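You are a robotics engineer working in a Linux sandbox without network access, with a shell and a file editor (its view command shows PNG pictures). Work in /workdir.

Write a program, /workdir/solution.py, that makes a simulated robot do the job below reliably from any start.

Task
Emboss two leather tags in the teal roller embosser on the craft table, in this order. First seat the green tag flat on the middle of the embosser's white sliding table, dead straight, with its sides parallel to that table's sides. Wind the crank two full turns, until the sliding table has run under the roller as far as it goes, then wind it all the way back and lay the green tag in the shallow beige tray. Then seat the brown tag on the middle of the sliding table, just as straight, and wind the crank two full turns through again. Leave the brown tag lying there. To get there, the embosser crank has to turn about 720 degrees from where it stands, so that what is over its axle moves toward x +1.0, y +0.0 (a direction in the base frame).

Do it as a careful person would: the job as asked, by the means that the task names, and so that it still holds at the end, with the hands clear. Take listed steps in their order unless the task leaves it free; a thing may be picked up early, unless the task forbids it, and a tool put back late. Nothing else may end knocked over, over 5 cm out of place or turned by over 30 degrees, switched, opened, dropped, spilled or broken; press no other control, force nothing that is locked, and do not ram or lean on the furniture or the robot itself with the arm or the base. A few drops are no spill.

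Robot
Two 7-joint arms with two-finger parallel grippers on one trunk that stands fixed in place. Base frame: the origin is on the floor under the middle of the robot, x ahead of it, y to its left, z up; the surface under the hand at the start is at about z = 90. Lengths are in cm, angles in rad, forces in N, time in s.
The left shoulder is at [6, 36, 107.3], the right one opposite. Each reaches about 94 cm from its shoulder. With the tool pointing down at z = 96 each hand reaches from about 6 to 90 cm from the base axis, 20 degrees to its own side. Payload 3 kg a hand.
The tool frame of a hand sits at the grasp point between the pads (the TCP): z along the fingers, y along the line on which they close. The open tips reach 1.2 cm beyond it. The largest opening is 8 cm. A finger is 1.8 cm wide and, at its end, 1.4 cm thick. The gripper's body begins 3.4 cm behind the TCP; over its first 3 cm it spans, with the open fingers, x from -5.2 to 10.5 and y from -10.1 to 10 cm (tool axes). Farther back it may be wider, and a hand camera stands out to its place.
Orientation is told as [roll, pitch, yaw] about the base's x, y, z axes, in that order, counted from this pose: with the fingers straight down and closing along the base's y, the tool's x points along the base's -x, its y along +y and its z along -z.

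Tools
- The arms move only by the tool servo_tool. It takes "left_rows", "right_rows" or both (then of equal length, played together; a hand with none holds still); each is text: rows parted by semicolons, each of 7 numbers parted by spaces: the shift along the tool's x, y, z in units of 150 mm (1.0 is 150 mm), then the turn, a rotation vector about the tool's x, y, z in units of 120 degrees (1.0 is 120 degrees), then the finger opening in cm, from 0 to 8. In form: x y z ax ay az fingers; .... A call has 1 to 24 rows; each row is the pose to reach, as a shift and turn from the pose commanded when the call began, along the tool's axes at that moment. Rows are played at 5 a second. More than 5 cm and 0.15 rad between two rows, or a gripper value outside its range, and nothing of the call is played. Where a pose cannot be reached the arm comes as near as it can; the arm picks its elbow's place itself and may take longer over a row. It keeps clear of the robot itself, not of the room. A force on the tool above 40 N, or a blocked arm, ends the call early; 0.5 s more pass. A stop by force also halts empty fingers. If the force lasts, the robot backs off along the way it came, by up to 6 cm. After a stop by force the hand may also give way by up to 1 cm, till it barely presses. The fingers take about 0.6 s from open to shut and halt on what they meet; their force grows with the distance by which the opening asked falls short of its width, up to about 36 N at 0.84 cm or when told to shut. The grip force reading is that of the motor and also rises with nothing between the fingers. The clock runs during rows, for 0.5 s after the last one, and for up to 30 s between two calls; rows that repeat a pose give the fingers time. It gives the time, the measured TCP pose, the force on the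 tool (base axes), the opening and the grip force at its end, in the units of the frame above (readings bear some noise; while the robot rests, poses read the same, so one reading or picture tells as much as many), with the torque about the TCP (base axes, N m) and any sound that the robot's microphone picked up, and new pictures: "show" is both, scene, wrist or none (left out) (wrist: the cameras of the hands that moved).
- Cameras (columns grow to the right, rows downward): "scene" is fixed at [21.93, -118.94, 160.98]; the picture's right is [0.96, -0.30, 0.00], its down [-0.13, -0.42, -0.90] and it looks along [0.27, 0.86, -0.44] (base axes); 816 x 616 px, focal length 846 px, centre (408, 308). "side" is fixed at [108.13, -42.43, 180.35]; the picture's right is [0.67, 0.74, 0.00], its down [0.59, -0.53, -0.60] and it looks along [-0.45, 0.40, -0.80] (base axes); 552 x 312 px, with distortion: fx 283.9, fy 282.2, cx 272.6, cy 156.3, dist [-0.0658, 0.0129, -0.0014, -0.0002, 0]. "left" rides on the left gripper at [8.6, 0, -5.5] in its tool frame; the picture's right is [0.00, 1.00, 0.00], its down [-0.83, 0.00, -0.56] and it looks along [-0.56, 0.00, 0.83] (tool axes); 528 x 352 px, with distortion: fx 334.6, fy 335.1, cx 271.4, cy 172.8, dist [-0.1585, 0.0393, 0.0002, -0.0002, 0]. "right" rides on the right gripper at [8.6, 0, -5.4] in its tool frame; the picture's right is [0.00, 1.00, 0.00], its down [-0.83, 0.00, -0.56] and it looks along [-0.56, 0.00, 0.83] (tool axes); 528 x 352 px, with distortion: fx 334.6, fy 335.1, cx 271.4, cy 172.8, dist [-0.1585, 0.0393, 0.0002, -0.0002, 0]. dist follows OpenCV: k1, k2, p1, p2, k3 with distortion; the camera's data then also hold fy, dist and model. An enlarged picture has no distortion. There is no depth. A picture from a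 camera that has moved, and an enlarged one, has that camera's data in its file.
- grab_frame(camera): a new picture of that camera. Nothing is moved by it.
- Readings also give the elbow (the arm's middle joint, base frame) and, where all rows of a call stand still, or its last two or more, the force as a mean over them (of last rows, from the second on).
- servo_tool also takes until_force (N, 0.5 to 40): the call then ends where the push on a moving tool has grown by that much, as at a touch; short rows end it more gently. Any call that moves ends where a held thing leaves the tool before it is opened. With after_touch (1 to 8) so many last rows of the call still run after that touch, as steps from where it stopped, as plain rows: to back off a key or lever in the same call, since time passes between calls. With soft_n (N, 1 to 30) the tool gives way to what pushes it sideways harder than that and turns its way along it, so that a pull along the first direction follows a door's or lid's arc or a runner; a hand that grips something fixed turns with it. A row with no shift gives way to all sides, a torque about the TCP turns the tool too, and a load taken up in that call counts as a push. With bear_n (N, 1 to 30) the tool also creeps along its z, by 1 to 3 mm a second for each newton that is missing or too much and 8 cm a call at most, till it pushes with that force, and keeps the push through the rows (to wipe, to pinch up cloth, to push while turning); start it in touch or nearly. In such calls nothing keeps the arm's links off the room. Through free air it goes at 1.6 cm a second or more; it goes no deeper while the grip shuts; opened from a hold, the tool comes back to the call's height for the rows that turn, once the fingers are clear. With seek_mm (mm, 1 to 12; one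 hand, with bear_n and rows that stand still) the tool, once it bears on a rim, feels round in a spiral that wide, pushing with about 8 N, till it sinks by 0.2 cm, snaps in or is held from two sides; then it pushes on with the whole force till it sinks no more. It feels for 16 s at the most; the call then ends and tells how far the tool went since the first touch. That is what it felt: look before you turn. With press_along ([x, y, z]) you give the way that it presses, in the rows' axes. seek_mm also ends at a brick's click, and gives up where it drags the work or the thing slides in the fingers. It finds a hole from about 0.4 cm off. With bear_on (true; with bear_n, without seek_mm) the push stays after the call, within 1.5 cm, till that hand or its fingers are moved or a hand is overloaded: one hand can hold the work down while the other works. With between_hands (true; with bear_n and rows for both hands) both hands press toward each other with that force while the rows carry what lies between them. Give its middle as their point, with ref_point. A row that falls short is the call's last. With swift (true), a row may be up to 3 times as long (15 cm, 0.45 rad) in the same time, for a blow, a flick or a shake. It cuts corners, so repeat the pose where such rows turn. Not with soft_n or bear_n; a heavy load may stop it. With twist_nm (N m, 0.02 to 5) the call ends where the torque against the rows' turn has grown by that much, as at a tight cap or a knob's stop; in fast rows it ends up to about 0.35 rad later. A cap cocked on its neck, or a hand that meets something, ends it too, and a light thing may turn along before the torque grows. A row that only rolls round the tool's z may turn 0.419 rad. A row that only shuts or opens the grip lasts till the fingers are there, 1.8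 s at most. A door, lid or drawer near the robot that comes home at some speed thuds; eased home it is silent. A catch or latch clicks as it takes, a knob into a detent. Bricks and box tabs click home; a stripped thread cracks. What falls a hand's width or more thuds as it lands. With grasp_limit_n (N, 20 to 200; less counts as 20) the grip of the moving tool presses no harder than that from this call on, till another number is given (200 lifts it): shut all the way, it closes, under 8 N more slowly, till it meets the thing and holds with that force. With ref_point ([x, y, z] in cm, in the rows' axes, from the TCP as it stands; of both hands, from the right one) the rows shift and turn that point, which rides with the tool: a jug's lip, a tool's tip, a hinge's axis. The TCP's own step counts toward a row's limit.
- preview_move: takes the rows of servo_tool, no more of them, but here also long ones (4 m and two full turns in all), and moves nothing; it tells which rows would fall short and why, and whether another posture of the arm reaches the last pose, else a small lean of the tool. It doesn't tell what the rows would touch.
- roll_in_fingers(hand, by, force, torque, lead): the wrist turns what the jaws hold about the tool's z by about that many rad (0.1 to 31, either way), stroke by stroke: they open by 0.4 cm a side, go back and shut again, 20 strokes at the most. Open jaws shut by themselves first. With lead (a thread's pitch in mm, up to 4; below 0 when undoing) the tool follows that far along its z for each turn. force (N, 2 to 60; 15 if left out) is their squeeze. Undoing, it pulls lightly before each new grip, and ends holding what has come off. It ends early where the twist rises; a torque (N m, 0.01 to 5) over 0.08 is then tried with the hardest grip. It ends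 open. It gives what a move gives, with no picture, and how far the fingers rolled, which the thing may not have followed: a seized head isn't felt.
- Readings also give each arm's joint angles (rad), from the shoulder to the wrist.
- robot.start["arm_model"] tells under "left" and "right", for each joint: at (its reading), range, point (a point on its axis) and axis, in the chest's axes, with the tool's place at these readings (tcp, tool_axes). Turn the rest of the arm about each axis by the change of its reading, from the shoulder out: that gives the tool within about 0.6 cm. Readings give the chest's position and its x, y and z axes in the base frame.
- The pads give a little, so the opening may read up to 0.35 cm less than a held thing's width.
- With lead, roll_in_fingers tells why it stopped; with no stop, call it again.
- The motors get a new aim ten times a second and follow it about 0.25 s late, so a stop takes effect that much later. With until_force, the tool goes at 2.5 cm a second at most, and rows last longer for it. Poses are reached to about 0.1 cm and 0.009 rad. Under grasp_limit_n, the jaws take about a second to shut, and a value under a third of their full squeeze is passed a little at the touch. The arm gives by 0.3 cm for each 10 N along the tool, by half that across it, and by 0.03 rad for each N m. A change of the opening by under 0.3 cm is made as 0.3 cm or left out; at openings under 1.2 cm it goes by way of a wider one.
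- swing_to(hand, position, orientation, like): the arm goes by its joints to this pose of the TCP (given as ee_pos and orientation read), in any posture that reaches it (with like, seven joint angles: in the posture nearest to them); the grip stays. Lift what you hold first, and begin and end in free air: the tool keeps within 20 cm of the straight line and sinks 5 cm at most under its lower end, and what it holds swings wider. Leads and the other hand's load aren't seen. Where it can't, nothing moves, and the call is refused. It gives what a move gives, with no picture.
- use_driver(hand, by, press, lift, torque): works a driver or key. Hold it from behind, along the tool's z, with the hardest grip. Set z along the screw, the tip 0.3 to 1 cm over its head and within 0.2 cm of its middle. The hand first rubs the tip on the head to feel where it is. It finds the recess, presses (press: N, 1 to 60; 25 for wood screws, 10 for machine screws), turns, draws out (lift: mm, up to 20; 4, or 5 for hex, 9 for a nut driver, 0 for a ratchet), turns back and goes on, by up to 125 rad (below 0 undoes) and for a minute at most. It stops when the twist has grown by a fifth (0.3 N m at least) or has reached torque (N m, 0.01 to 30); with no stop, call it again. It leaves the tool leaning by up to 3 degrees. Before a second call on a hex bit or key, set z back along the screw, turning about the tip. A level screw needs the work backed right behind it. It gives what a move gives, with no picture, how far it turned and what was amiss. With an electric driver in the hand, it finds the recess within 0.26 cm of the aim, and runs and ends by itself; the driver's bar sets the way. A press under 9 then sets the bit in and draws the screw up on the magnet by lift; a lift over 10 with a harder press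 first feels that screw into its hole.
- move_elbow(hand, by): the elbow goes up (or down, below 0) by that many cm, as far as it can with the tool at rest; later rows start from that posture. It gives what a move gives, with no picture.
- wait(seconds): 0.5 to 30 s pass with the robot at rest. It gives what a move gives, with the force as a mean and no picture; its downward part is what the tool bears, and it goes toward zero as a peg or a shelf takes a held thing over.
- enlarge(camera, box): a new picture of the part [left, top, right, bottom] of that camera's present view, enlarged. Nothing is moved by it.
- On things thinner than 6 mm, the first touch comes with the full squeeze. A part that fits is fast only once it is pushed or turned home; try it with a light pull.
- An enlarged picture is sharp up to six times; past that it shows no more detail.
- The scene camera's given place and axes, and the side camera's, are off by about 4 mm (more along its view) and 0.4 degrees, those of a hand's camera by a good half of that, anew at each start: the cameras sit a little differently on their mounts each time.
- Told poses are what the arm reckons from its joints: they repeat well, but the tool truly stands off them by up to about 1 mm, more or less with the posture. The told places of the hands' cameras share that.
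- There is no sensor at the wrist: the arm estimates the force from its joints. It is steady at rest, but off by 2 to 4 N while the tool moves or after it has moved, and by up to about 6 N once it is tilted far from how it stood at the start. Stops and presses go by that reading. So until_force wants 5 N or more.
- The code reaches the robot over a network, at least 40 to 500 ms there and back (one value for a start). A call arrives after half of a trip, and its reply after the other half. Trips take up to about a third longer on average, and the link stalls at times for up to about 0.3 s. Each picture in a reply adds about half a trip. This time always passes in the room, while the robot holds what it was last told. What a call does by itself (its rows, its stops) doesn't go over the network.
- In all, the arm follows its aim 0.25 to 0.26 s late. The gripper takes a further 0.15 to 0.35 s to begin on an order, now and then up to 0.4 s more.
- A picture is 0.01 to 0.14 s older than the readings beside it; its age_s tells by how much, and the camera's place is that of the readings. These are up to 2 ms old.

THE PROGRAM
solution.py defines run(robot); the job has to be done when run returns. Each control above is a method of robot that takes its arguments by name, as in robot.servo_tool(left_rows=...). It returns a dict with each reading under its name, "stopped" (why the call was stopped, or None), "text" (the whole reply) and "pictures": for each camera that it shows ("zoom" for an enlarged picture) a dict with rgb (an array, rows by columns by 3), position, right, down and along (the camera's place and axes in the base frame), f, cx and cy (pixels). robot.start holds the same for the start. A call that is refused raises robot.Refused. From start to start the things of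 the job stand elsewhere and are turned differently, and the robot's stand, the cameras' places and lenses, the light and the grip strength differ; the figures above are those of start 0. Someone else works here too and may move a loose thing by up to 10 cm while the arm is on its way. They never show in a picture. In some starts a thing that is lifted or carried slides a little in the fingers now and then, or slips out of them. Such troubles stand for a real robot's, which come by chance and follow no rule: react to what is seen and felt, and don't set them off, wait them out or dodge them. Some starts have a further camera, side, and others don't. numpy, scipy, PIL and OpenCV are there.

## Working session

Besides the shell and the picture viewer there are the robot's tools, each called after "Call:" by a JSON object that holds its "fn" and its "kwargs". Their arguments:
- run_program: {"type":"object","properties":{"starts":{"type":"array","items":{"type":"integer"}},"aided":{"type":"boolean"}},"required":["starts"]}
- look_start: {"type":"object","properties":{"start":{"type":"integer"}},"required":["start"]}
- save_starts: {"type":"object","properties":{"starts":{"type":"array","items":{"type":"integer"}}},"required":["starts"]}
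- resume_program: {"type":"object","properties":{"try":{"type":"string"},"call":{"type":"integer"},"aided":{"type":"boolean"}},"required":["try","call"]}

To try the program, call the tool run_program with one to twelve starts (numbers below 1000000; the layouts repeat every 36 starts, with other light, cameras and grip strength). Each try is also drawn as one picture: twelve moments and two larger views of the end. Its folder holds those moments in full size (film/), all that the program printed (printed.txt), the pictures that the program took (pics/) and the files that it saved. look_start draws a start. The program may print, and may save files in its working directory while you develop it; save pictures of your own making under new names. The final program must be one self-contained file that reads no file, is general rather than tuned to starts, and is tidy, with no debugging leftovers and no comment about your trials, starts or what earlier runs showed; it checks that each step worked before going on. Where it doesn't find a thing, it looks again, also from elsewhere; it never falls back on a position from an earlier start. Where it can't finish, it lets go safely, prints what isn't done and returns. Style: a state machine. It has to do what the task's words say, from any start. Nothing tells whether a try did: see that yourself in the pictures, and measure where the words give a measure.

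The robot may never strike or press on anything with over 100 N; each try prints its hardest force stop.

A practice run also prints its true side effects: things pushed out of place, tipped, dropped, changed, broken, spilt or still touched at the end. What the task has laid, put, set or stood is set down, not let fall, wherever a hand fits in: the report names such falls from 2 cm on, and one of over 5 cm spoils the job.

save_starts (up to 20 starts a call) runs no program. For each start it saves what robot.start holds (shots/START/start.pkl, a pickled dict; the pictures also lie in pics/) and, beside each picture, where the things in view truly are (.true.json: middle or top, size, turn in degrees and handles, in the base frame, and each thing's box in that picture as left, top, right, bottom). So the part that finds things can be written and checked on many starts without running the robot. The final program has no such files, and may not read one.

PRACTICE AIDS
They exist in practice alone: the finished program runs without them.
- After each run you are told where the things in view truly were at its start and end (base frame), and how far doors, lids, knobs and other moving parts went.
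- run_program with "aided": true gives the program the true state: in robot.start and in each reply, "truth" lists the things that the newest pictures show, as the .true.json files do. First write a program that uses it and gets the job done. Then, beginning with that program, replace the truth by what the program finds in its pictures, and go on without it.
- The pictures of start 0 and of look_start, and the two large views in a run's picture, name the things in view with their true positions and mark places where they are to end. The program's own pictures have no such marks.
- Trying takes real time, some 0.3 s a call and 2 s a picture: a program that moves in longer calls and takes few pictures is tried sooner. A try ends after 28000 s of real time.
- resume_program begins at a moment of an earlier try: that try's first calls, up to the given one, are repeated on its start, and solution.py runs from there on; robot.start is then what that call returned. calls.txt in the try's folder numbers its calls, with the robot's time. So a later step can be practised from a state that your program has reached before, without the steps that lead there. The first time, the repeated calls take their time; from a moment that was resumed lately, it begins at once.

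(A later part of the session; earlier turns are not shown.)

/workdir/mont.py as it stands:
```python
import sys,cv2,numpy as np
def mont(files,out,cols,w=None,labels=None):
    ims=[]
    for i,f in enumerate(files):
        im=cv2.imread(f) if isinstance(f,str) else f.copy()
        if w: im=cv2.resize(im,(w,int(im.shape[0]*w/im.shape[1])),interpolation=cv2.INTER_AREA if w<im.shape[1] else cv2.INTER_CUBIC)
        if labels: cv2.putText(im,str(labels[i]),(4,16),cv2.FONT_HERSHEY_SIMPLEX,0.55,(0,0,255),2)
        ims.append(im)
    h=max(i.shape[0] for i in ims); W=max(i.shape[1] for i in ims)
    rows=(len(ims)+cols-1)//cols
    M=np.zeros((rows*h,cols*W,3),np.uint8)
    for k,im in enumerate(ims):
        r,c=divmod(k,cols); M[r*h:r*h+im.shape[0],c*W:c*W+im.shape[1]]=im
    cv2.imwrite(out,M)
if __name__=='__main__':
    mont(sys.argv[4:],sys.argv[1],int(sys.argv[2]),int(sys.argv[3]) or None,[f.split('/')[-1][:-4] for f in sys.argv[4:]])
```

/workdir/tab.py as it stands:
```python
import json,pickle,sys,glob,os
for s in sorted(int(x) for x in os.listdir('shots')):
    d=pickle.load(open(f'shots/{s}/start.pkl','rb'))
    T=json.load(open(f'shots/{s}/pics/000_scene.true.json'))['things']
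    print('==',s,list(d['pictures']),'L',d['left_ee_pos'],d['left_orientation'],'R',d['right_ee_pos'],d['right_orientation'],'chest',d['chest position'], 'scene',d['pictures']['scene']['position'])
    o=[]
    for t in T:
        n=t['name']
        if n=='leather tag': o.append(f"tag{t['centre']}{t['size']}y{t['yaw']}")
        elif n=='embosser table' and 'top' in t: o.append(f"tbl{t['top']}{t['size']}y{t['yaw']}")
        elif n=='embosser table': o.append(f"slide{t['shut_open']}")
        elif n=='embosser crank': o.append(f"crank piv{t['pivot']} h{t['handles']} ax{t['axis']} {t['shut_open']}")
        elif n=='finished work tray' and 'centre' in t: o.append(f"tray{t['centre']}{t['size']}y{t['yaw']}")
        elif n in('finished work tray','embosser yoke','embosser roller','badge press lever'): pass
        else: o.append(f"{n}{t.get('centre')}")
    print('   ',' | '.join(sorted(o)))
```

```bash
cd /workdir; python tab.py; cat dev/e5.py; cat shots/0/pics/000_scene.true.json | head -c 5000
```

```text
== 0 ['scene', 'right', 'left', 'side'] L [61.93, 30.07, 129.86] [0.0, 0.0, 0.0] R [60.78, -32.12, 122.09] [0.0, 0.0, 0.0] chest [-0.02, 0.0, 107.3] scene [  21.93 -118.94  160.98]
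    badge press ram[64.0, -57.0, 105.1] | crank piv[70.0, -12.0, 101.0] h[[70.0, -17.0, 107.5]] ax[0.0, 1.0, 0.0] [0.0, 720.0] | slide[0.0, 16.0] | tag[51.1, 36.2, 90.2][6.0, 9.0, 0.4]y-179.0 | tag[68.8, 26.2, 90.2][6.0, 9.0, 0.4]y60.0 | tbl[58.5, 0.0, 95.0][12.0, 10.4]y-90.0 | tray[62.4, -29.5, 92.0][26.0, 20.0, 4.0]y-158.0
== 1 ['scene', 'right', 'left', 'side'] L [53.28, 23.02, 125.31] [0.0, 0.0, 0.0] R [45.39, -17.15, 130.86] [0.0, 0.0, -0.002] chest [-0.0, 0.0, 107.29] scene [  3.27 -75.89 126.62]
    crank piv[65.0, -7.0, 101.0] h[[65.0, -12.0, 107.5]] ax[0.0, 1.0, 0.0] [0.0, 720.0] | slide[0.0, 16.0] | tag[39.4, 36.0, 90.2][6.0, 9.0, 0.4]y14.0 | tag[59.6, 27.5, 90.2][6.0, 9.0, 0.4]y-62.0 | tbl[53.5, 5.0, 95.0][12.0, 10.4]y-90.0 | tray[47.1, -21.7, 92.0][26.0, 20.0, 4.0]y-21.0
== 2 ['scene', 'right', 'left', 'side'] L [40.7, -5.23, 131.48] [0.0, 0.0, 0.0] R [35.45, -50.22, 124.13] [-0.002, 0.0, 0.0] chest [0.02, -0.01, 107.31] scene [131.08 -13.79 132.86]
    badge press ram[12.0, -78.5, 105.1] | crank piv[48.1, -50.9, 101.0] h[[44.6, -54.4, 107.5]] ax[0.71, 0.71, 0.0] [0.0, 720.0] | slide[0.0, 16.0] | tag[54.8, -10.4, 90.2][6.0, 9.0, 0.4]y-132.0 | tag[76.0, -36.8, 90.2][6.0, 9.0, 0.4]y-179.0 | tbl[48.4, -34.3, 95.0][12.0, 10.4]y-135.0 | tray[38.6, -66.0, 92.0][26.0, 20.0, 4.0]y-8.0
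== 3 ['scene', 'right', 'left', 'side'] L [50.75, 29.12, 125.38] [0.002, 0.0, 0.0] R [59.22, -25.64, 129.45] [0.0, 0.0, 0.001] chest [-0.01, -0.0, 107.3] scene [-13.91  72.21 136.16]
    badge press ram[59.0, -52.0, 105.1] | crank piv[65.0, -7.0, 101.0] h[[65.0, -12.0, 107.5]] ax[0.0, 1.0, 0.0] [0.0, 720.0] | slide[0.0, 16.0] | tag[41.2, 38.2, 90.2][6.0, 9.0, 0.4]y9.0 | tag[64.2, 25.9, 90.2][6.0, 9.0, 0.4]y131.0 | tbl[53.5, 5.0, 95.0][12.0, 10.4]y-90.0 | tray[56.3, -19.6, 92.0][26.0, 20.0, 4.0]y-5.0
== 4 ['scene', 'right', 'left', 'side'] L [47.52, 20.92, 128.03] [0.0, 0.0, -0.002] R [46.37, -14.32, 127.97] [0.002, 0.0, 0.004] chest [-0.01, -0.02, 107.3] scene [ 12.46 -77.51 147.32]
    crank piv[65.0, -7.0, 101.0] h[[65.0, -12.0, 107.5]] ax[0.0, 1.0, 0.0] [0.0, 720.0] | slide[0.0, 16.0] | tag[42.6, 39.6, 90.2][6.0, 9.0, 0.4]y48.0 | tag[61.6, 33.0, 90.2][6.0, 9.0, 0.4]y-120.0 | tbl[53.5, 5.0, 95.0][12.0, 10.4]y-90.0 | tray[53.3, -22.0, 92.0][26.0, 20.0, 4.0]y130.0
== 5 ['scene', 'right', 'left', 'side'] L [40.94, -2.79, 131.5] [0.0, 0.0, 0.0] R [40.77, -47.36, 123.42] [0.0, 0.0, 0.0] chest [0.01, -0.0, 107.31] scene [117.99  23.13 131.63]
    crank piv[41.0, -58.0, 101.0] h[[37.5, -61.5, 107.5]] ax[0.71, 0.71, 0.0] [0.0, 720.0] | slide[0.0, 16.0] | tag[59.5, -10.3, 90.2][6.0, 9.0, 0.4]y-98.0 | tag[69.9, -42.1, 90.2][6.0, 9.0, 0.4]y-38.0 | tbl[41.4, -41.4, 95.0][12.0, 10.4]y-135.0 | tray[38.6, -74.0, 92.0][26.0, 20.0, 4.0]y-3.0
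== 6 ['scene', 'right', 'left', 'side'] L [63.49, 28.59, 123.9] [0.001, 0.0, 0.0] R [54.87, -20.03, 124.37] [0.0, 0.0, 0.002] chest [0.0, -0.0, 107.31] scene [ -6.42  78.75 127.27]
    badge press ram[59.0, -52.0, 105.1] | crank piv[65.0, -7.0, 101.0] h[[65.0, -12.0, 107.5]] ax[0.0, 1.0, 0.0] [0.0, 720.0] | slide[0.0, 16.0] | tag[46.6, 36.7, 90.2][6.0, 9.0, 0.4]y-45.0 | tag[53.0, 24.3, 90.2][6.0, 9.0, 0.4]y162.0 | tbl[53.5, 5.0, 95.0][12.0, 10.4]y-90.0 | tray[59.9, -20.5, 92.0][26.0, 20.0, 4.0]y64.0
== 7 ['scene', 'right', 'left', 'side'] L [59.7, 25.29, 130.24] [0.0, 0.0, 0.0] R [55.15, -25.05, 130.65] [0.0, 0.0, 0.002] chest [0.01, 0.01, 107.29] scene [141.44 -57.7  136.36]
    crank piv[65.0, -17.0, 101.0] h[[65.0, -22.0, 107.5]] ax[0.0, 1.0, 0.0] [0.0, 720.0] | slide[0.0, 16.0] | tag[62.5, 24.1, 90.2][6.0, 9.0, 0.4]y97.0 | tag[76.6, 17.7, 90.2][6.0, 9.0, 0.4]y-50.0 | tbl[53.5, -5.0, 95.0][12.0, 10.4]y-90.0
== 8 ['scene', 'right', 'left', 'side'] L [40.98, -2.45, 130.94] [0.002, 0.0, 0.0] R [33.11, -45.56, 124.12] [0.0, 0.0, 0.0] chest [-0.01, 0.01, 107.3] scene [-37.09 -73.34 142.19]
    badge press ram[12.0, -78.5, 105.1] | crank piv[48.1, -50.9, 101.0] h[[44.5, -54.4, 107.5]] ax[0.71, 0.71, 0.0] [0.0, 720.0] | slide[0.0, 16.0] | tag[61.6, -12.7, 90.2][6.0, 9.0, 0.4]y57.0 | tag[62.9, 1.3, 90.2][6.0, 9.0, 0.4]y-50.0 | tbl[48.4, -34.3, 95.0][12.0, 10.4]y-135.0 | tray[30.8, -54.5, 92.0][26.0, 20.0, 4.0]y-116.0
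== 9 ['scene', 'right', 'left', 'side'] L [48.92, 20.54, 128.18] [0.0, 0.0, 0.0] R [58.79, -22.63, 127.28] [0.0, 0.0, 0.0] chest [0.0, -0.01, 107.3] scene [ -9.45  76.42 125.19]
    badge press ram[59.0, -52.0, 105.1] | crank piv[65.0, -7.0, 101.0] h[[65.0, -12.0, 107.5]] ax[0.0, 1.0, 0.0] [0.0, 720.0] | slide[0.0, 16.0] | tag[44.5, 38.5, 90.2][6.0, 9.0, 0.4]y110.0 | tag[69.5, 33.8, 90.2][6.0, 9.0, 0.4]y2.0 | tbl[53.5, 5.0, 95.0][12.0, 10.4]y-90.0 | tray[56.8, -24.8, 92.0][26.0, 20.0, 4.0]y-105.0
== 10 ['scene', 'right', 'left', 'side'] L [47.92, 27.17, 121.93] [0.0, 0.0, 0.0] R [47.22, -20.86, 126.75] [0.0, 0.0, 0.0] chest [-0.01, -0.0, 107.3] scene [142.79  11.12 137.76]
    badge press ram[59.0, -52.0, 105.1] | crank piv[65.0, -7.0, 101.0] h[[65.0, -12.0, 107.5]] ax[0.0, 1.0, 0.0] [0.0, 720.0] | slide[0.0, 16.0] | tag[49.5, 40.0, 90.2][6.0, 9.0, 0.4]y23.0 | tag[73.3, 28.0, 90.2][6.0, 9.0, 0.4]y-136.0 | tbl[53.5, 5.0, 95.0][12.0, 10.4]y-90.0 | tray[55.7, -23.4, 92.0][26.0, 20.0, 4.0]y-121.0
== 11 ['scene', 'right', 'left', 'side'] L [46.56, 38.04, 129.35] [0.0, 0.002, 0.002] R [55.58, -6.5, 123.3] [-0.001, 0.002, 0.0] chest [-0.01, 0.0, 107.3] scene [  17.21 -103.8   149.73]
    badge press ram[59.0, -42.0, 105.1] | crank piv[65.0, 3.0, 101.0] h[[65.0, -2.0, 107.5]] ax[0.0, 1.0, 0.0] [0.0, 720.0] | slide[0.0, 16.0] | tag[43.8, 49.1, 90.2][6.0, 9.0, 0.4]y91.0 | tag[51.8, 34.4, 90.2][6.0, 9.0, 0.4]y120.0 | tbl[53.5, 15.0, 95.0][12.0, 10.4]y-90.0 | tray[68.4, -8.7, 92.0][26.0, 20.0, 4.0]y179.0
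== 12 ['scene', 'right', 'left', 'side'] L [48.52, -0.58, 127.82] [-0.002, 0.0, 0.002] R [47.58, -40.94, 123.72] [0.0, 0.0, 0.0] chest [-0.02, 0.0, 107.29] scene [155.08  69.53 157.78]
    badge press ram[26.2, -64.3, 105.1] | crank piv[62.2, -36.8, 101.0] h[[58.7, -40.3, 107.5]] ax[0.71, 0.71, 0.0] [0.0, 720.0] | slide[0.0, 16.0] | tag[78.2, 9.9, 90.2][6.0, 9.0, 0.4]y-81.0 | tag[86.1, -1.0, 90.2][6.0, 9.0, 0.4]y14.0 | tbl[62.6, -20.1, 95.0][12.0, 10.4]y-135.0 | tray[64.2, -57.8, 92.0][26.0, 20.0, 4.0]y-5.0
== 13 ['scene', 'right', 'left', 'side'] L [56.55, 19.63, 125.87] [0.0, 0.0, 0.0] R [56.84, -35.2, 130.46] [0.0, 0.0, 0.002] chest [-0.02, -0.03, 107.29] scene [ 28.26 -85.52 138.59]
    badge press ram[79.0, -62.0, 105.1] | crank piv[85.0, -17.0, 101.0] h[[85.0, -22.0, 107.5]] ax[0.0, 1.0, 0.0] [0.0, 720.0] | tag[64.9, 21.8, 90.2][6.0, 9.0, 0.4]y165.0 | tag[78.9, 10.5, 90.2][6.0, 9.0, 0.4]y33.0 | tbl[73.5, -5.0, 95.0][12.0, 10.4]y-90.0 | tray[67.7, -32.1, 92.0][26.0, 20.0, 4.0]y141.0
== 14 ['scene', 'right', 'left', 'side'] L [52.66, 21.11, 131.28] [0.0, 0.0, 0.0] R [61.89, -15.99, 122.74] [0.0, 0.0, 0.0] chest [-0.0, 0.0, 107.3] scene [109.7   65.44 147.41]
    badge press ram[59.0, -52.0, 105.1] | crank piv[65.0, -7.0, 101.0] h[[65.0, -12.0, 107.5]] ax[0.0, 1.0, 0.0] [0.0, 720.0] | slide[0.0, 16.0] | tag[51.6, 39.8, 90.2][6.0, 9.0, 0.4]y91.0 | tag[77.4, 27.4, 90.2][6.0, 9.0, 0.4]y-159.0 | tbl[53.5, 5.0, 95.0][12.0, 10.4]y-90.0 | tray[48.6, -22.2, 92.0][26.0, 20.0, 4.0]y-127.0
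== 15 ['scene', 'right', 'left', 'side'] L [52.37, 27.72, 124.02] [0.0, 0.0, 0.0] R [52.25, -24.16, 123.48] [0.0, 0.0, 0.0] chest [0.01, 0.01, 107.3] scene [-12.98  69.25 133.6 ]
    badge press ram[59.0, -52.0, 105.1] | crank piv[65.0, -7.0, 101.0] h[[65.0, -12.0, 107.5]] ax[0.0, 1.0, 0.0] [0.0, 720.0] | slide[0.0, 16.0] | tag[47.8, 37.0, 90.2][6.0, 9.0, 0.4]y-165.0 | tag[50.2, 26.7, 90.2][6.0, 9.0, 0.4]y2.0 | tbl[53.5, 5.0, 95.0][12.0, 10.4]y-90.0 | tray[55.7, -23.6, 92.0][26.0, 20.0, 4.0]y152.0
== 16 ['scene', 'right', 'left', 'side'] L [47.94, -7.62, 125.16] [0.0, 0.001, 0.0] R [42.19, -46.55, 123.14] [-0.003, 0.0, 0.003] chest [-0.0, 0.0, 107.31] scene [ -30.26 -100.79  132.57]
    crank piv[44.6, -54.4, 101.0] h[[41.0, -58.0, 107.5]] ax[0.71, 0.71, 0.0] [0.0, 720.0] | slide[0.0, 16.0] | tag[52.0, -20.7, 90.2][6.0, 9.0, 0.4]y-78.0 | tag[55.4, -6.4, 90.2][6.0, 9.0, 0.4]y-58.0 | tbl[44.9, -37.8, 95.0][12.0, 10.4]y-135.0 | tray[28.4, -60.7, 92.0][26.0, 20.0, 4.0]y108.0
== 17 ['scene', 'right', 'left', 'side'] L [53.86, 12.22, 128.25] [0.002, -0.005, 0.002] R [58.22, -38.27, 125.11] [0.0, 0.0, 0.0] chest [0.0, 0.0, 107.3] scene [  1.47 -87.22 136.73]
    badge press ram[59.0, -62.0, 105.1] | crank piv[65.0, -17.0, 101.0] h[[65.0, -22.0, 107.5]] ax[0.0, 1.0, 0.0] [0.0, 720.0] | slide[0.0, 16.0] | tag[45.5, 26.2, 90.2][6.0, 9.0, 0.4]y158.0 | tag[55.5, 21.7, 90.2][6.0, 9.0, 0.4]y14.0 | tbl[53.5, -5.0, 95.0][12.0, 10.4]y-90.0 | tray[54.8, -34.7, 92.0][26.0, 20.0, 4.0]y-33.0
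== 18 ['scene', 'right', 'left', 'side'] L [49.9, 25.32, 124.54] [-0.002, 0.0, 0.002] R [59.63, -13.64, 128.01] [0.0, 0.0, 0.0] chest [0.01, 0.0, 107.3] scene [  8.41 -79.21 135.81]
    badge press ram[59.0, -47.0, 105.1] | crank piv[65.0, -2.0, 101.0] h[[65.0, -7.0, 107.5]] ax[0.0, 1.0, 0.0] [0.0, 720.0] | slide[0.0, 16.0] | tag[49.4, 42.5, 90.2][6.0, 9.0, 0.4]y-76.0 | tag[59.7, 35.7, 90.2][6.0, 9.0, 0.4]y80.0 | tbl[53.5, 10.0, 95.0][12.0, 10.4]y-90.0 | tray[76.5, -19.8, 92.0][26.0, 20.0, 4.0]y118.0
== 19 ['scene', 'right', 'left', 'side'] L [58.92, 31.61, 124.54] [0.0, 0.0, 0.0] R [52.09, -15.51, 122.25] [0.0, 0.0, -0.002] chest [-0.02, -0.0, 107.3] scene [ 25.12  85.24 135.25]
    crank piv[70.0, -12.0, 101.0] h[[70.0, -17.0, 107.5]] ax[0.0, 1.0, 0.0] [0.0, 720.0] | slide[0.0, 16.0] | tag[56.4, 35.9, 90.2][6.0, 9.0, 0.4]y131.0 | tag[76.3, 28.4, 90.2][6.0, 9.0, 0.4]y51.0 | tbl[58.5, 0.0, 95.0][12.0, 10.4]y-90.0 | tray[60.1, -24.5, 92.0][26.0, 20.0, 4.0]y-178.0
== 20 ['scene', 'right', 'left', 'side'] L [49.34, 23.57, 125.46] [-0.002, 0.002, -0.002] R [44.13, -20.17, 131.15] [0.0, 0.0, 0.0] chest [0.0, 0.01, 107.31] scene [ 55.29  89.46 143.  ]
    crank piv[70.0, -12.0, 101.0] h[[70.0, -17.0, 107.5]] ax[0.0, 1.0, 0.0] [0.0, 720.0] | slide[0.0, 16.0] | tag[50.6, 32.1, 90.2][6.0, 9.0, 0.4]y24.0 | tag[52.3, 13.5, 90.2][6.0, 9.0, 0.4]y11.0 | tbl[58.5, 0.0, 95.0][12.0, 10.4]y-90.0
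== 21 ['scene', 'right', 'left', 'side'] L [56.93, 31.65, 126.49] [0.0, -0.002, -0.001] R [51.08, -20.82, 122.98] [0.0, 0.0, 0.0] chest [-0.01, 0.0, 107.28] scene [ 43.76  93.16 126.56]
    badge press ram[64.0, -52.0, 105.1] | crank piv[70.0, -7.0, 101.0] h[[70.0, -12.0, 107.5]] ax[0.0, 1.0, 0.0] [0.0, 720.0] | slide[0.0, 16.0] | tag[54.0, 35.7, 90.2][6.0, 9.0, 0.4]y33.0 | tag[56.1, 20.6, 90.2][6.0, 9.0, 0.4]y-42.0 | tbl[58.5, 5.0, 95.0][12.0, 10.4]y-90.0 | tray[60.0, -25.5, 92.0][26.0, 20.0, 4.0]y-22.0
== 22 ['scene', 'right', 'left', 'side'] L [59.49, 19.06, 124.32] [0.0, -0.002, -0.003] R [55.11, -28.09, 129.8] [0.0, 0.0, 0.0] chest [0.02, 0.0, 107.31] scene [ 92.32  80.58 144.15]
    badge press ram[64.0, -57.0, 105.1] | crank piv[70.0, -12.0, 101.0] h[[70.0, -17.0, 107.5]] ax[0.0, 1.0, 0.0] [0.0, 720.0] | slide[0.0, 16.0] | tag[65.9, 26.0, 90.2][6.0, 9.0, 0.4]y-162.0 | tag[76.9, 23.6, 90.2][6.0, 9.0, 0.4]y-125.0 | tbl[58.5, 0.0, 95.0][12.0, 10.4]y-90.0
== 23 ['scene', 'right', 'left', 'side'] L [53.86, 12.84, 123.91] [0.002, 0.0, 0.0] R [46.52, -29.85, 128.03] [0.0, 0.0, 0.0] chest [0.01, -0.0, 107.3] scene [ -3.93  68.46 127.79]
    badge press ram[59.0, -62.0, 105.1] | crank piv[65.0, -17.0, 101.0] h[[65.0, -22.0, 107.5]] ax[0.0, 1.0, 0.0] [0.0, 720.0] | slide[0.0, 16.0] | tag[49.0, 25.5, 90.2][6.0, 9.0, 0.4]y36.0 | tag[60.3, 22.0, 90.2][6.0, 9.0, 0.4]y128.0 | tbl[53.5, -5.0, 95.0][12.0, 10.4]y-90.0 | tray[60.6, -37.7, 92.0][26.0, 20.0, 4.0]y15.0
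== 24 ['scene', 'right', 'left', 'side'] L [45.77, 27.52, 122.47] [0.002, 0.0, -0.002] R [47.96, -22.75, 127.96] [0.0, 0.0, 0.0] chest [-0.01, 0.01, 107.29] scene [ 91.56 117.46 149.74]
    badge press ram[59.0, -52.0, 105.1] | crank piv[65.0, -7.0, 101.0] h[[65.0, -12.0, 107.5]] ax[0.0, 1.0, 0.0] [0.0, 720.0] | slide[0.0, 16.0] | tag[56.9, 34.8, 90.2][6.0, 9.0, 0.4]y-122.0 | tag[75.6, 24.1, 90.2][6.0, 9.0, 0.4]y-52.0 | tbl[53.5, 5.0, 95.0][12.0, 10.4]y-90.0 | tray[60.7, -22.8, 92.0][26.0, 20.0, 4.0]y-3.0
== 25 ['scene', 'right', 'left', 'side'] L [47.6, 23.29, 121.64] [0.0, 0.0, 0.0] R [58.0, -31.44, 127.96] [0.0, 0.0, 0.0] chest [0.01, 0.0, 107.3] scene [106.44  77.09 131.33]
    badge press ram[64.0, -57.0, 105.1] | crank piv[70.0, -12.0, 101.0] h[[70.0, -17.0, 107.5]] ax[0.0, 1.0, 0.0] [0.0, 720.0] | slide[0.0, 16.0] | tag[51.1, 28.9, 90.2][6.0, 9.0, 0.4]y-165.0 | tag[63.9, 22.1, 90.2][6.0, 9.0, 0.4]y91.0 | tbl[58.5, 0.0, 95.0][12.0, 10.4]y-90.0 | tray[71.3, -29.3, 92.0][26.0, 20.0, 4.0]y18.0
== 26 ['scene', 'right', 'left', 'side'] L [50.51, 15.73, 122.56] [0.0, 0.0, 0.0] R [52.42, -17.79, 122.58] [0.0, 0.0, -0.003] chest [0.01, 0.02, 107.3] scene [ 14.82 -76.64 138.82]
    badge press ram[59.0, -57.0, 105.1] | crank piv[65.0, -12.0, 101.0] h[[65.0, -17.0, 107.5]] ax[0.0, 1.0, 0.0] [0.0, 720.0] | slide[0.0, 16.0] | tag[51.1, 33.0, 90.2][6.0, 9.0, 0.4]y-48.0 | tag[53.9, 21.0, 90.2][6.0, 9.0, 0.4]y-21.0 | tbl[53.5, 0.0, 95.0][12.0, 10.4]y-90.0 | tray[47.2, -29.0, 92.0][26.0, 20.0, 4.0]y0.0
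== 27 ['scene', 'right', 'left', 'side'] L [61.82, 20.17, 127.74] [0.0, 0.002, 0.0] R [46.21, -14.78, 130.91] [0.0, 0.002, -0.002] chest [-0.0, -0.01, 107.3] scene [-10.36 -80.34 130.72]
    crank piv[70.0, -12.0, 101.0] h[[70.0, -17.0, 107.5]] ax[0.0, 1.0, 0.0] [0.0, 720.0] | slide[0.0, 16.0] | tag[44.1, 34.8, 90.2][6.0, 9.0, 0.4]y-9.0 | tag[76.6, 24.7, 90.2][6.0, 9.0, 0.4]y-168.0 | tbl[58.5, 0.0, 95.0][12.0, 10.4]y-90.0
== 28 ['scene', 'right', 'left', 'side'] L [52.87, 23.3, 128.87] [0.0, 0.0, -0.002] R [54.88, -12.37, 120.82] [-0.002, 0.002, 0.0] chest [0.01, -0.01, 107.3] scene [129.75  72.28 127.13]
    badge press ram[59.0, -52.0, 105.1] | crank piv[65.0, -7.0, 101.0] h[[65.0, -12.0, 107.5]] ax[0.0, 1.0, 0.0] [0.0, 720.0] | slide[0.0, 16.0] | tag[46.4, 38.6, 90.2][6.0, 9.0, 0.4]y-15.0 | tag[66.1, 32.1, 90.2][6.0, 9.0, 0.4]y129.0 | tbl[53.5, 5.0, 95.0][12.0, 10.4]y-90.0 | tray[77.1, -20.1, 92.0][26.0, 20.0, 4.0]y-116.0
== 29 ['scene', 'right', 'left', 'side'] L [46.98, 11.91, 122.01] [0.0, 0.0, 0.0] R [48.45, -37.64, 125.0] [0.0, 0.0, 0.0] chest [0.01, -0.0, 107.29] scene [100.57  72.39 150.36]
    badge press ram[64.0, -67.0, 105.1] | crank piv[70.0, -22.0, 101.0] h[[70.0, -27.0, 107.5]] ax[0.0, 1.0, 0.0] [0.0, 720.0] | slide[0.0, 16.0] | tag[45.9, 23.9, 90.2][6.0, 9.0, 0.4]y-98.0 | tag[55.3, 5.4, 90.2][6.0, 9.0, 0.4]y-61.0 | tbl[58.5, -10.0, 95.0][12.0, 10.4]y-90.0
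== 30 ['scene', 'right', 'left', 'side'] L [51.37, 30.53, 130.75] [-0.002, -0.002, 0.002] R [46.13, -14.89, 131.16] [0.0, 0.0, 0.0] chest [0.02, 0.02, 107.31] scene [ -8.01  69.55 124.71]
    crank piv[70.0, -7.0, 101.0] h[[70.0, -12.0, 107.5]] ax[0.0, 1.0, 0.0] [0.0, 720.0] | tag[46.3, 31.2, 90.2][6.0, 9.0, 0.4]y146.0 | tag[75.2, 25.6, 90.2][6.0, 9.0, 0.4]y-156.0 | tbl[58.5, 5.0, 95.0][12.0, 10.4]y-90.0 | tray[59.1, -23.2, 92.0][26.0, 20.0, 4.0]y-157.0
== 31 ['scene', 'right', 'left', 'side'] L [47.22, 21.84, 127.78] [0.0, 0.0, 0.0] R [46.84, -23.93, 125.01] [0.0, 0.0, 0.0] chest [0.01, -0.01, 107.3] scene [ 76.18  86.17 146.76]
    badge press ram[59.0, -57.0, 105.1] | crank piv[65.0, -12.0, 101.0] h[[65.0, -17.0, 107.5]] ax[0.0, 1.0, 0.0] [0.0, 720.0] | slide[0.0, 16.0] | tag[40.5, 37.7, 90.2][6.0, 9.0, 0.4]y-87.0 | tag[65.8, 22.8, 90.2][6.0, 9.0, 0.4]y-149.0 | tbl[53.5, 0.0, 95.0][12.0, 10.4]y-90.0 | tray[58.2, -29.0, 92.0][26.0, 20.0, 4.0]y126.0
== 32 ['scene', 'right', 'left', 'side'] L [55.83, 15.09, 126.82] [0.0, 0.0, 0.0] R [54.58, -35.98, 126.83] [0.0, 0.002, 0.002] chest [0.02, -0.0, 107.31] scene [  9.94 -94.33 137.01]
    badge press ram[64.0, -67.0, 105.1] | crank piv[70.0, -22.0, 101.0] h[[70.0, -27.0, 107.5]] ax[0.0, 1.0, 0.0] [0.0, 720.0] | slide[0.0, 16.0] | tag[43.2, 12.6, 90.2][6.0, 9.0, 0.4]y-4.0 | tag[68.6, 8.5, 90.2][6.0, 9.0, 0.4]y-42.0 | tbl[58.5, -10.0, 95.0][12.0, 10.4]y-90.0 | tray[54.1, -35.7, 92.0][26.0, 20.0, 4.0]y-143.0
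== 33 ['scene', 'right', 'left', 'side'] L [50.51, 26.68, 122.33] [0.0, 0.0, 0.0] R [60.35, -21.28, 126.03] [0.0, 0.0, 0.0] chest [0.02, -0.02, 107.3] scene [ 95.43 113.26 150.23]
    badge press ram[59.0, -52.0, 105.1] | crank piv[65.0, -7.0, 101.0] h[[65.0, -12.0, 107.5]] ax[0.0, 1.0, 0.0] [0.0, 720.0] | slide[0.0, 16.0] | tag[41.0, 31.7, 90.2][6.0, 9.0, 0.4]y108.0 | tag[53.9, 21.7, 90.2][6.0, 9.0, 0.4]y33.0 | tbl[53.5, 5.0, 95.0][12.0, 10.4]y-90.0 | tray[58.4, -24.9, 92.0][26.0, 20.0, 4.0]y141.0
== 34 ['scene', 'right', 'left', 'side'] L [37.55, 47.95, 125.59] [0.0, 0.0, 0.0] R [55.47, 2.1, 123.75] [0.0, 0.0, 0.0] chest [0.02, 0.01, 107.3] scene [-29.39  56.85 132.41]
    badge press ram[59.0, -22.0, 105.1] | crank piv[65.0, 23.0, 101.0] h[[65.0, 18.0, 107.5]] ax[0.0, 1.0, 0.0] [0.0, 720.0] | slide[0.0, 16.0] | tag[58.7, 62.9, 90.2][6.0, 9.0, 0.4]y-71.0 | tag[72.0, 58.9, 90.2][6.0, 9.0, 0.4]y146.0 | tbl[53.5, 35.0, 95.0][12.0, 10.4]y-90.0 | tray[77.6, 6.2, 92.0][26.0, 20.0, 4.0]y-154.0
== 35 ['scene', 'right', 'left', 'side'] L [45.69, 23.69, 122.63] [0.0, 0.0, 0.0] R [57.47, -18.95, 123.88] [-0.002, -0.002, 0.0] chest [0.01, -0.01, 107.3] scene [  1.07 -75.89 138.96]
    badge press ram[64.0, -52.0, 105.1] | crank piv[70.0, -7.0, 101.0] h[[70.0, -12.0, 107.5]] ax[0.0, 1.0, 0.0] [0.0, 720.0] | slide[0.0, 16.0] | tag[51.0, 37.0, 90.2][6.0, 9.0, 0.4]y-172.0 | tag[76.3, 34.0, 90.2][6.0, 9.0, 0.4]y-50.0 | tbl[58.5, 5.0, 95.0][12.0, 10.4]y-90.0 | tray[70.8, -24.2, 92.0][26.0, 20.0, 4.0]y151.0
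def tr(r,name,key='centre'): return [t for t in r['truth'] if t['name']==name and key in t]
def run(robot):
    h=H(robot); st=robot.start; print(list(st))
    o=np.array([65,15,90.])
    Rc=Rz(np.pi/2)@R0
    def cp(t,v=-19.4): return o+[6.5*np.sin(t),v,11-2.0+6.5*np.cos(t)]
    h.move('right',cp(0)+[0,0,7],Rc,gap=5)
    h.move('right',cp(0),Rc,until_force=8); h.rep('right','at')
    h.move('right',cp(0),Rc,gap=0.8,n0=3); h.rep('right','grip')
    def show(r,tag):
        l=h.last; T={t['name']:t for t in r['truth'] if 'centre' in t}; g=tr(r,'leather tag')[0]
        print(tag,'crank',T.get('embosser crank',{}).get('now'),'tbl',T.get('embosser table',{}).get('now'),'yoke',T.get('embosser yoke',{}).get('now'),'tag',g['centre'],g['yaw'],'F',l['right_force'],'err',np.round(h.pose('right')[0]-h.cmd['right'][0],2),'gap',l['right_finger_gap'],l['right_gripper_force'],(l['stopped'] or '')[:30])
    A=[45,90,135,150,165,180,200,225]+list(range(270,721,45)); A=A+[726,732]+list(range(675,-1,-45))+[-6,-12]; last=0
    for i,a in enumerate(A):
        ts=np.radians(np.linspace(last,a,5)[1:]); last=a
        ok=h.play('right',[(cp(t),Rc) for t in ts])
        if a==732: h.snap('right','c732'); h.snap('scene','s732')
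        show(h.last,a)
        if not ok and 0<a<720: break
        if i<8 and i>0:
            h.move('right',cp(ts[-1],-16.3),step=0.3,until_force=7); print('     probe',np.round(h.pose('right')[0]-o,2),bool(h.last['stopped']),h.last['right_force'],h.last['right_wrist_torque'])
            h.move('right',cp(ts[-1]),Rc)
    h.move('right',cp(0),Rc,gap=5); h.move('right',h.cmd['right'][0]+[0,0,10],Rc)
    h.save()
{"time_s": 0.0, "things": [{"name": "leather tag", "centre": [68.8, 26.2, 90.2], "size": [6.0, 9.0, 0.4], "yaw": 60.0, "tilt": 0, "foot_top_z": [90.0, 90.4], "box": [397, 282, 435, 299]}, {"name": "embosser table", "top": [58.5, 0.0, 95.0], "size": [12.0, 10.4], "yaw": -90.0}, {"name": "embosser crank", "centre": [70.0, -14.7, 105.3], "handles": [[70.0, -17.0, 107.5]], "moves": "turns", "axis": [0.0, 1.0, 0.0], "pivot": [70.0, -12.0, 101.0], "now": 0.0, "shut_open": [0.0, 720.0], "box": [498, 283, 536, 337]}, {"name": "finished work tray", "top": [62.4, -29.5, 90.2], "size": [24.4, 18.4], "yaw": -158.0}, {"name": "leather tag", "centre": [51.1, 36.2, 90.2], "size": [6.0, 9.0, 0.4], "yaw": -179.0, "tilt": 0, "foot_top_z": [90.0, 90.4], "box": [305, 271, 344, 293]}, {"name": "badge press ram", "centre": [64.0, -57.0, 105.1], "moves": "slides", "axis": [0.0, 0.0, -1.0], "now": -0.0, "shut_open": [0.0, 5.0], "box": [579, 330, 657, 564]}, {"name": "finished work tray", "centre": [62.4, -29.5, 92.0], "size": [26.0, 20.0, 4.0], "yaw": -158.0, "tilt": 0, "foot_top_z": [90.0, 94.0], "box": [385, 377, 614, 533]}, {"name": "badge press lever", "centre": [64.2, -63.1, 127.0], "handles": [[61.8, -65.5, 136.7]], "moves": "turns", "axis": [0.0, -1.0, 0.0], "pivot": [67.0, -57.0, 115.7], "now": -0.0, "shut_open": [0.0, 65.0], "box": [641, 196, 736, 451]}, {"name": "embosser yoke",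 "centre": [70.0, 0.0, 101.2], "moves": "slides", "axis": [0.0, 0.0, 1.0], "now": -0.0, "shut_open": [0.0, 0.8], "box": [455, 272, 483, 303]}, {"name": "embosser roller", "centre": [70.0, 0.0, 97.8], "moves": "turns", "axis": [0.0, -1.0, 0.0], "pivot": [70.0, 0.0, 97.8], "now": 0.0, "shut_open": [0.0, 360.0], "box": [449, 282, 476, 332]}, {"name": "embosser table", "centre": [63.3, 0.0, 94.5], "moves": "slides", "axis": [1.0, 0.0, 0.0], "now": 0.0, "shut_open": [0.0, 16.0], "box": [366, 309, 475, 369]}]}
```

View /workdir/start0/pics/000_scene.png

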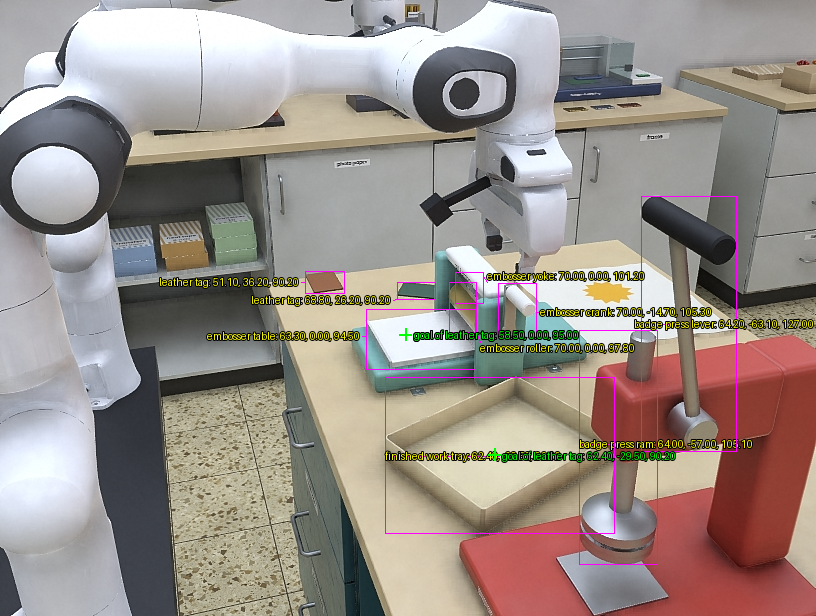

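```bash
cd /workdir; python mont.py v/a.png 2 0 shots/0/pics/000_left.png shots/0/pics/000_right.png shots/0/pics/000_side.png shots/13/pics/000_left.png; python - <<'E'
import pickle,cv2
from mont import mont
d=pickle.load(open('runs/007_start11/shots.pkl','rb'))
mont([d['c732'][0]['rgb'][:,:,::-1],d['s732'][0]['rgb'][:,:,::-1]],'v/b.png',2)
E
```

```text
(no output)
```

View /workdir/v/a.png

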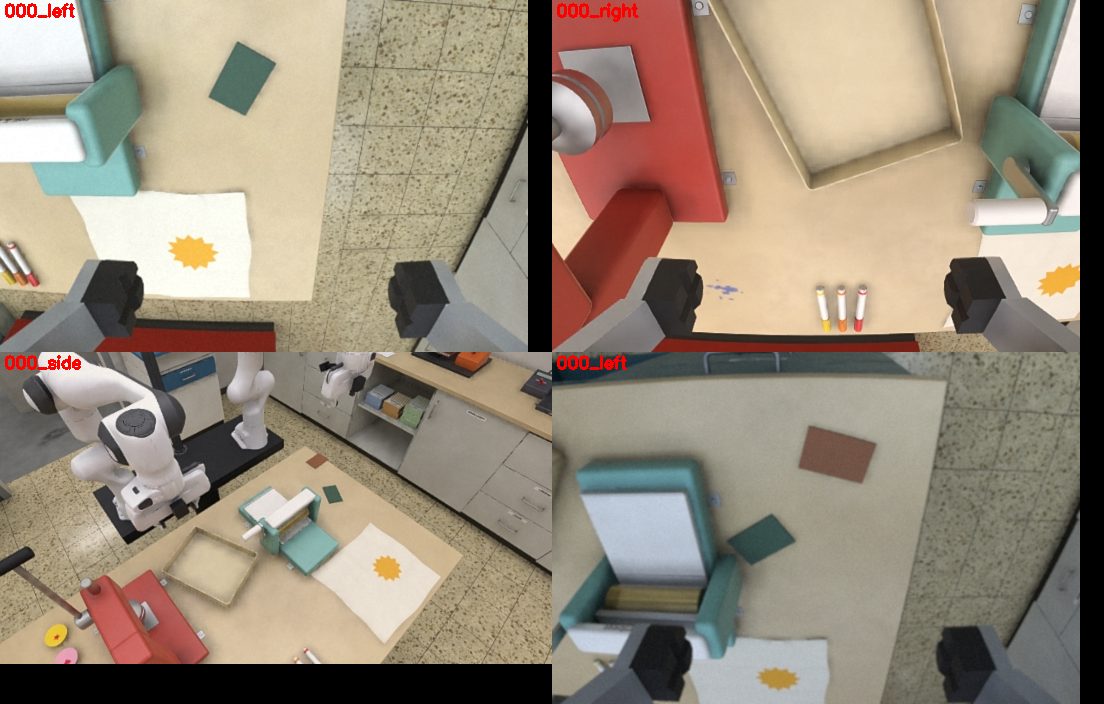

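View /workdir/v/b.png

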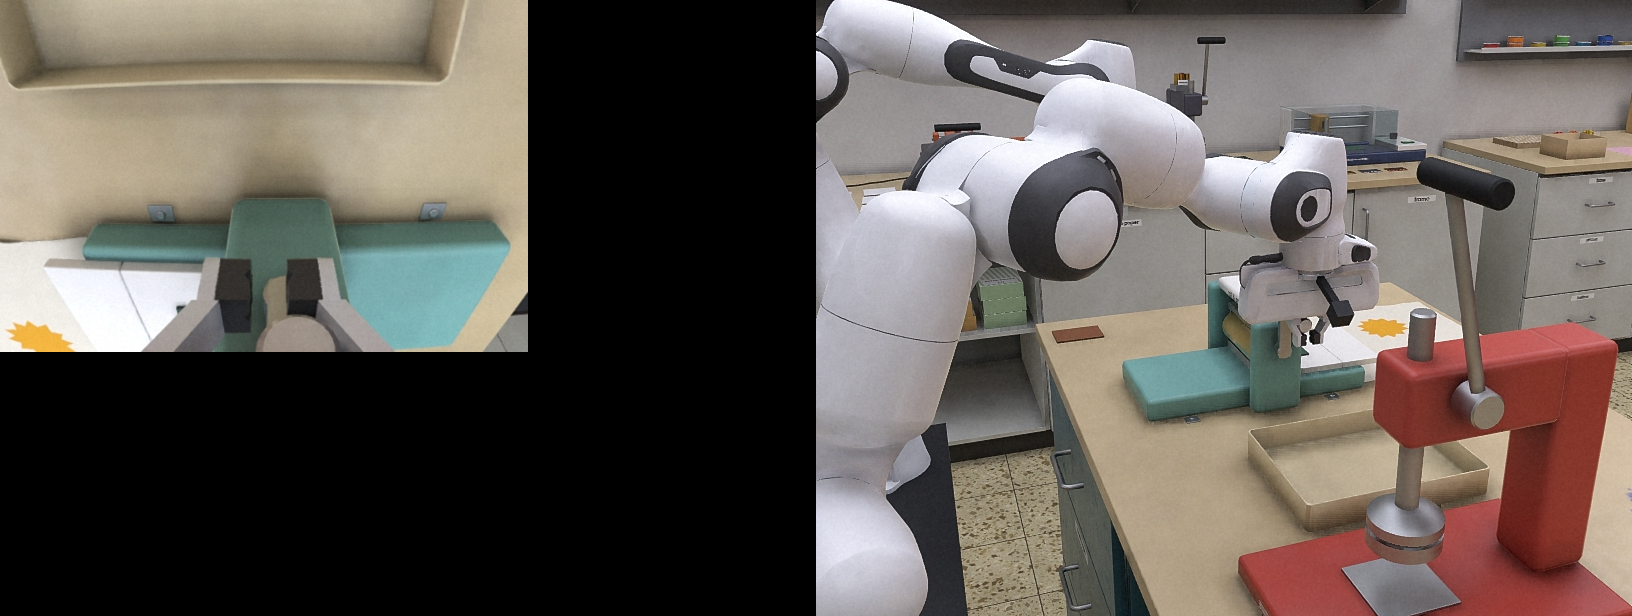

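```bash
cd /workdir; python - <<'E'
import pickle,cv2,numpy as np
from mont import mont
d=pickle.load(open('shots/0/start.pkl','rb'))
p=d['pictures']['left']; print({k:v for k,v in p.items() if k!='rgb'})
print({k:v for k,v in d['pictures']['scene'].items() if k!='rgb'})
for h in('left','right'): print(h,d['arm_model'][h])
ims=[]
for s,h in[(0,'left'),(3,'right'),(13,'left'),(21,'right'),(8,'left'),(30,'right')]:
    im=pickle.load(open(f'shots/{s}/start.pkl','rb'))['pictures'][h]['rgb'][:,:,::-1]
    c=np.hstack([im[235:352,50:170],im[235:352,365:485]]); ims.append(cv2.resize(c,None,fx=3,fy=3,interpolation=cv2.INTER_CUBIC))
mont(ims,'v/a.png',2)
E
```

```text
{'position': array([ 53.36,  30.06, 135.33]), 'right': array([-7.e-04,  1.e+00,  0.e+00]), 'down': array([8.272e-01, 6.000e-04, 5.619e-01]), 'along': array([ 5.619e-01,  3.000e-04, -8.272e-01]), 'f': 334.6, 'cx': 271.4, 'cy': 172.8, 'fy': 335.1, 'dist': array([-0.1585,  0.0393,  0.0002, -0.0002,  0.    ]), 'model': 'radial', 'age_s': 0.05}
{'position': array([  21.93, -118.94,  160.98]), 'right': array([ 0.9552, -0.2959,  0.    ]), 'down': array([-0.1304, -0.421 , -0.8976]), 'along': array([ 0.2656,  0.8574, -0.4407]), 'f': 846.2, 'cx': 408.0, 'cy': 308.0, 'age_s': 0.067}
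left {'at': [0.02897, 0.05986, 0.08081, 1.40656, -0.00506, 1.67499, 0.10961], 'range': [[-2.86234, 2.86234], [-1.72788, 1.72788], [-2.86234, 2.86234], [0.10472, 3.03687], [-2.86234, 2.86234], [-0.57596, 3.12414], [-3.64774, 2.07694]], 'point': [[6.0, 36.0, 0.0], [6.0, 36.0, 0.0], [7.89, 35.95, 31.54], [16.07, 35.04, 31.05], [53.18, 31.01, 43.27], [53.18, 31.01, 43.27], [61.93, 30.06, 32.57]], 'axis': [[0.0, 0.0, -1.0], [0.029, 0.9996, 0.0], [-0.0597, 0.0017, -0.9982], [0.1095, 0.994, -0.0048], [-0.9886, 0.1084, -0.1045], [0.109, 0.994, 0.0001], [-0.0004, -0.0001, 1.0]], 'slides': [False, False, False, False, False, False, False], 'tcp': [61.94, 30.06, 22.57], 'tool_axes': [[-1.0, -0.0005, -0.0004], [-0.0005, 1.0, 0.0001], [0.0004, 0.0001, -1.0]]}
right {'at': [0.05079, -0.03927, 0.0192, 1.73014, 0.0007, 1.45019, 0.06981], 'range': [[-2.86234, 2.86234], [-1.72788, 1.72788], [-2.86234, 2.86234], [0.10472, 3.03687], [-2.86234, 2.86234], [-0.57596, 3.12414], [-3.64774, 2.07694]], 'point': [[6.0, -36.0, 0.0], [6.0, -36.0, 0.0], [4.76, -36.06, 31.58], [12.98, -35.49, 31.9], [52.0, -32.74, 35.49], [52.0, -32.74, 35.49], [60.78, -32.13, 24.8]], 'axis': [[0.0, 0.0, 1.0], [-0.0508, 0.9987, 0.0], [-0.0393, -0.002, 0.9992], [-0.07, 0.9975, -0.0008], [0.9904, 0.0694, -0.1197], [-0.0699, 0.9976, -0.0001], [0.0007, 0.0, -1.0]], 'slides': [False, False, False, False, False, False, False], 'tcp': [60.79, -32.13, 14.8], 'tool_axes': [[-1.0, -0.0002, -0.0007], [-0.0002, 1.0, 0.0], [0.0007, 0.0, -1.0]]}
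```

View /workdir/v/a.png

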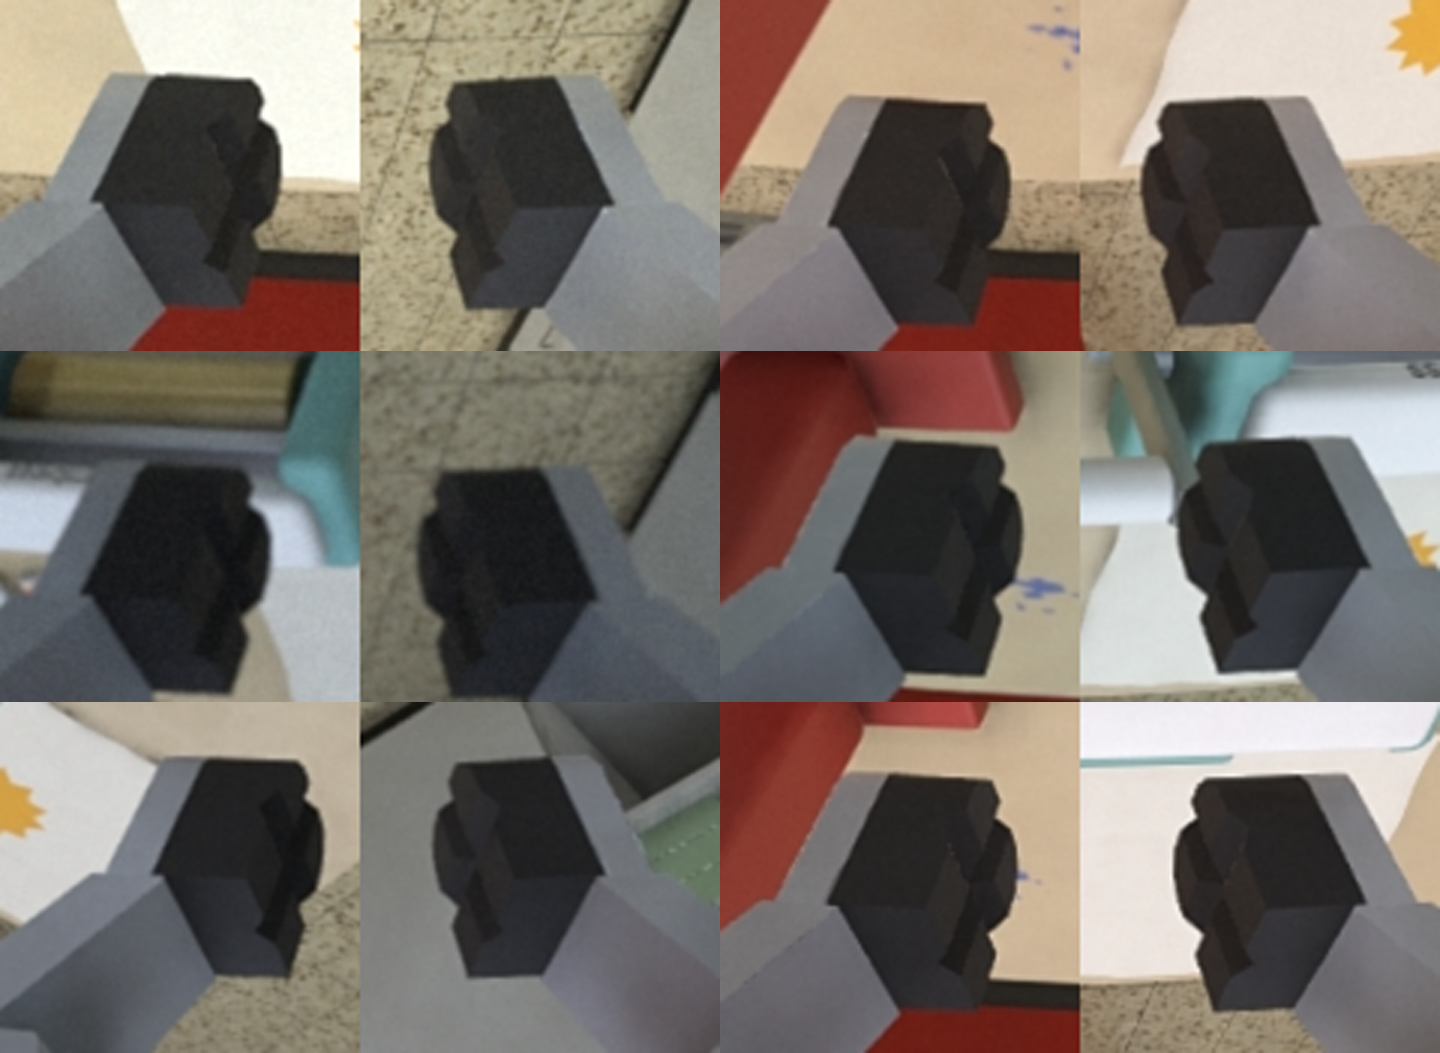

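```bash
cd /workdir; python - <<'E'
import pickle,glob
for f in sorted(glob.glob('runs/*/shots.pkl')):
    d=pickle.load(open(f,'rb')); print(f,[(k,v[0]['position'].round(0).tolist()) for k,v in d.items()])
E
```

```text
runs/003_start0/shots.pkl [('z_emb', [22.0, -119.0, 161.0]), ('z_hand', [22.0, -119.0, 161.0]), ('z_f', [52.0, -32.0, 128.0]), ('z_hand2', [22.0, -119.0, 161.0]), ('r_side', [70.0, -36.0, 115.0]), ('l_top', [49.0, 0.0, 120.0]), ('l_top2', [46.0, -0.0, 112.0]), ('l_top3', [54.0, 0.0, 127.0]), ('l_top4', [54.0, 0.0, 127.0])]
runs/004_start0/shots.pkl [('above', [61.0, 30.0, 105.0]), ('low', [61.0, 31.0, 98.0]), ('grip', [61.0, 31.0, 97.0]), ('c0', [70.0, -27.0, 120.0]), ('c1', [70.0, -27.0, 113.0]), ('z3', [22.0, -119.0, 161.0]), ('end', [22.0, -119.0, 161.0])]
runs/004_start11/shots.pkl [('above', [44.0, 30.0, 106.0]), ('low', [44.0, 30.0, 98.0]), ('grip', [44.0, 30.0, 97.0]), ('c0', [65.0, -12.0, 120.0]), ('c1', [65.0, -12.0, 113.0]), ('z3', [17.0, -104.0, 150.0]), ('end', [17.0, -104.0, 150.0])]
runs/005_start11/shots.pkl [('c1', [65.0, -12.0, 111.0]), ('z150', [17.0, -104.0, 150.0]), ('z180', [17.0, -104.0, 150.0]), ('end', [17.0, -104.0, 150.0])]
runs/005_start34/shots.pkl [('c1', [59.0, 5.0, 114.0]), ('z150', [-29.0, 57.0, 132.0]), ('z180', [-29.0, 57.0, 132.0]), ('z210', [-29.0, 57.0, 132.0]), ('end', [-29.0, 57.0, 132.0])]
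runs/006_start11/shots.pkl [('tray0', [47.0, -11.0, 112.0]), ('tray1', [56.0, -19.0, 98.0]), ('c1', [65.0, -11.0, 111.0]), ('z180', [17.0, -104.0, 150.0]), ('end', [17.0, -104.0, 150.0])]
runs/007_start11/shots.pkl [('c732', [66.0, -13.0, 111.0]), ('s732', [17.0, -104.0, 150.0])]
```

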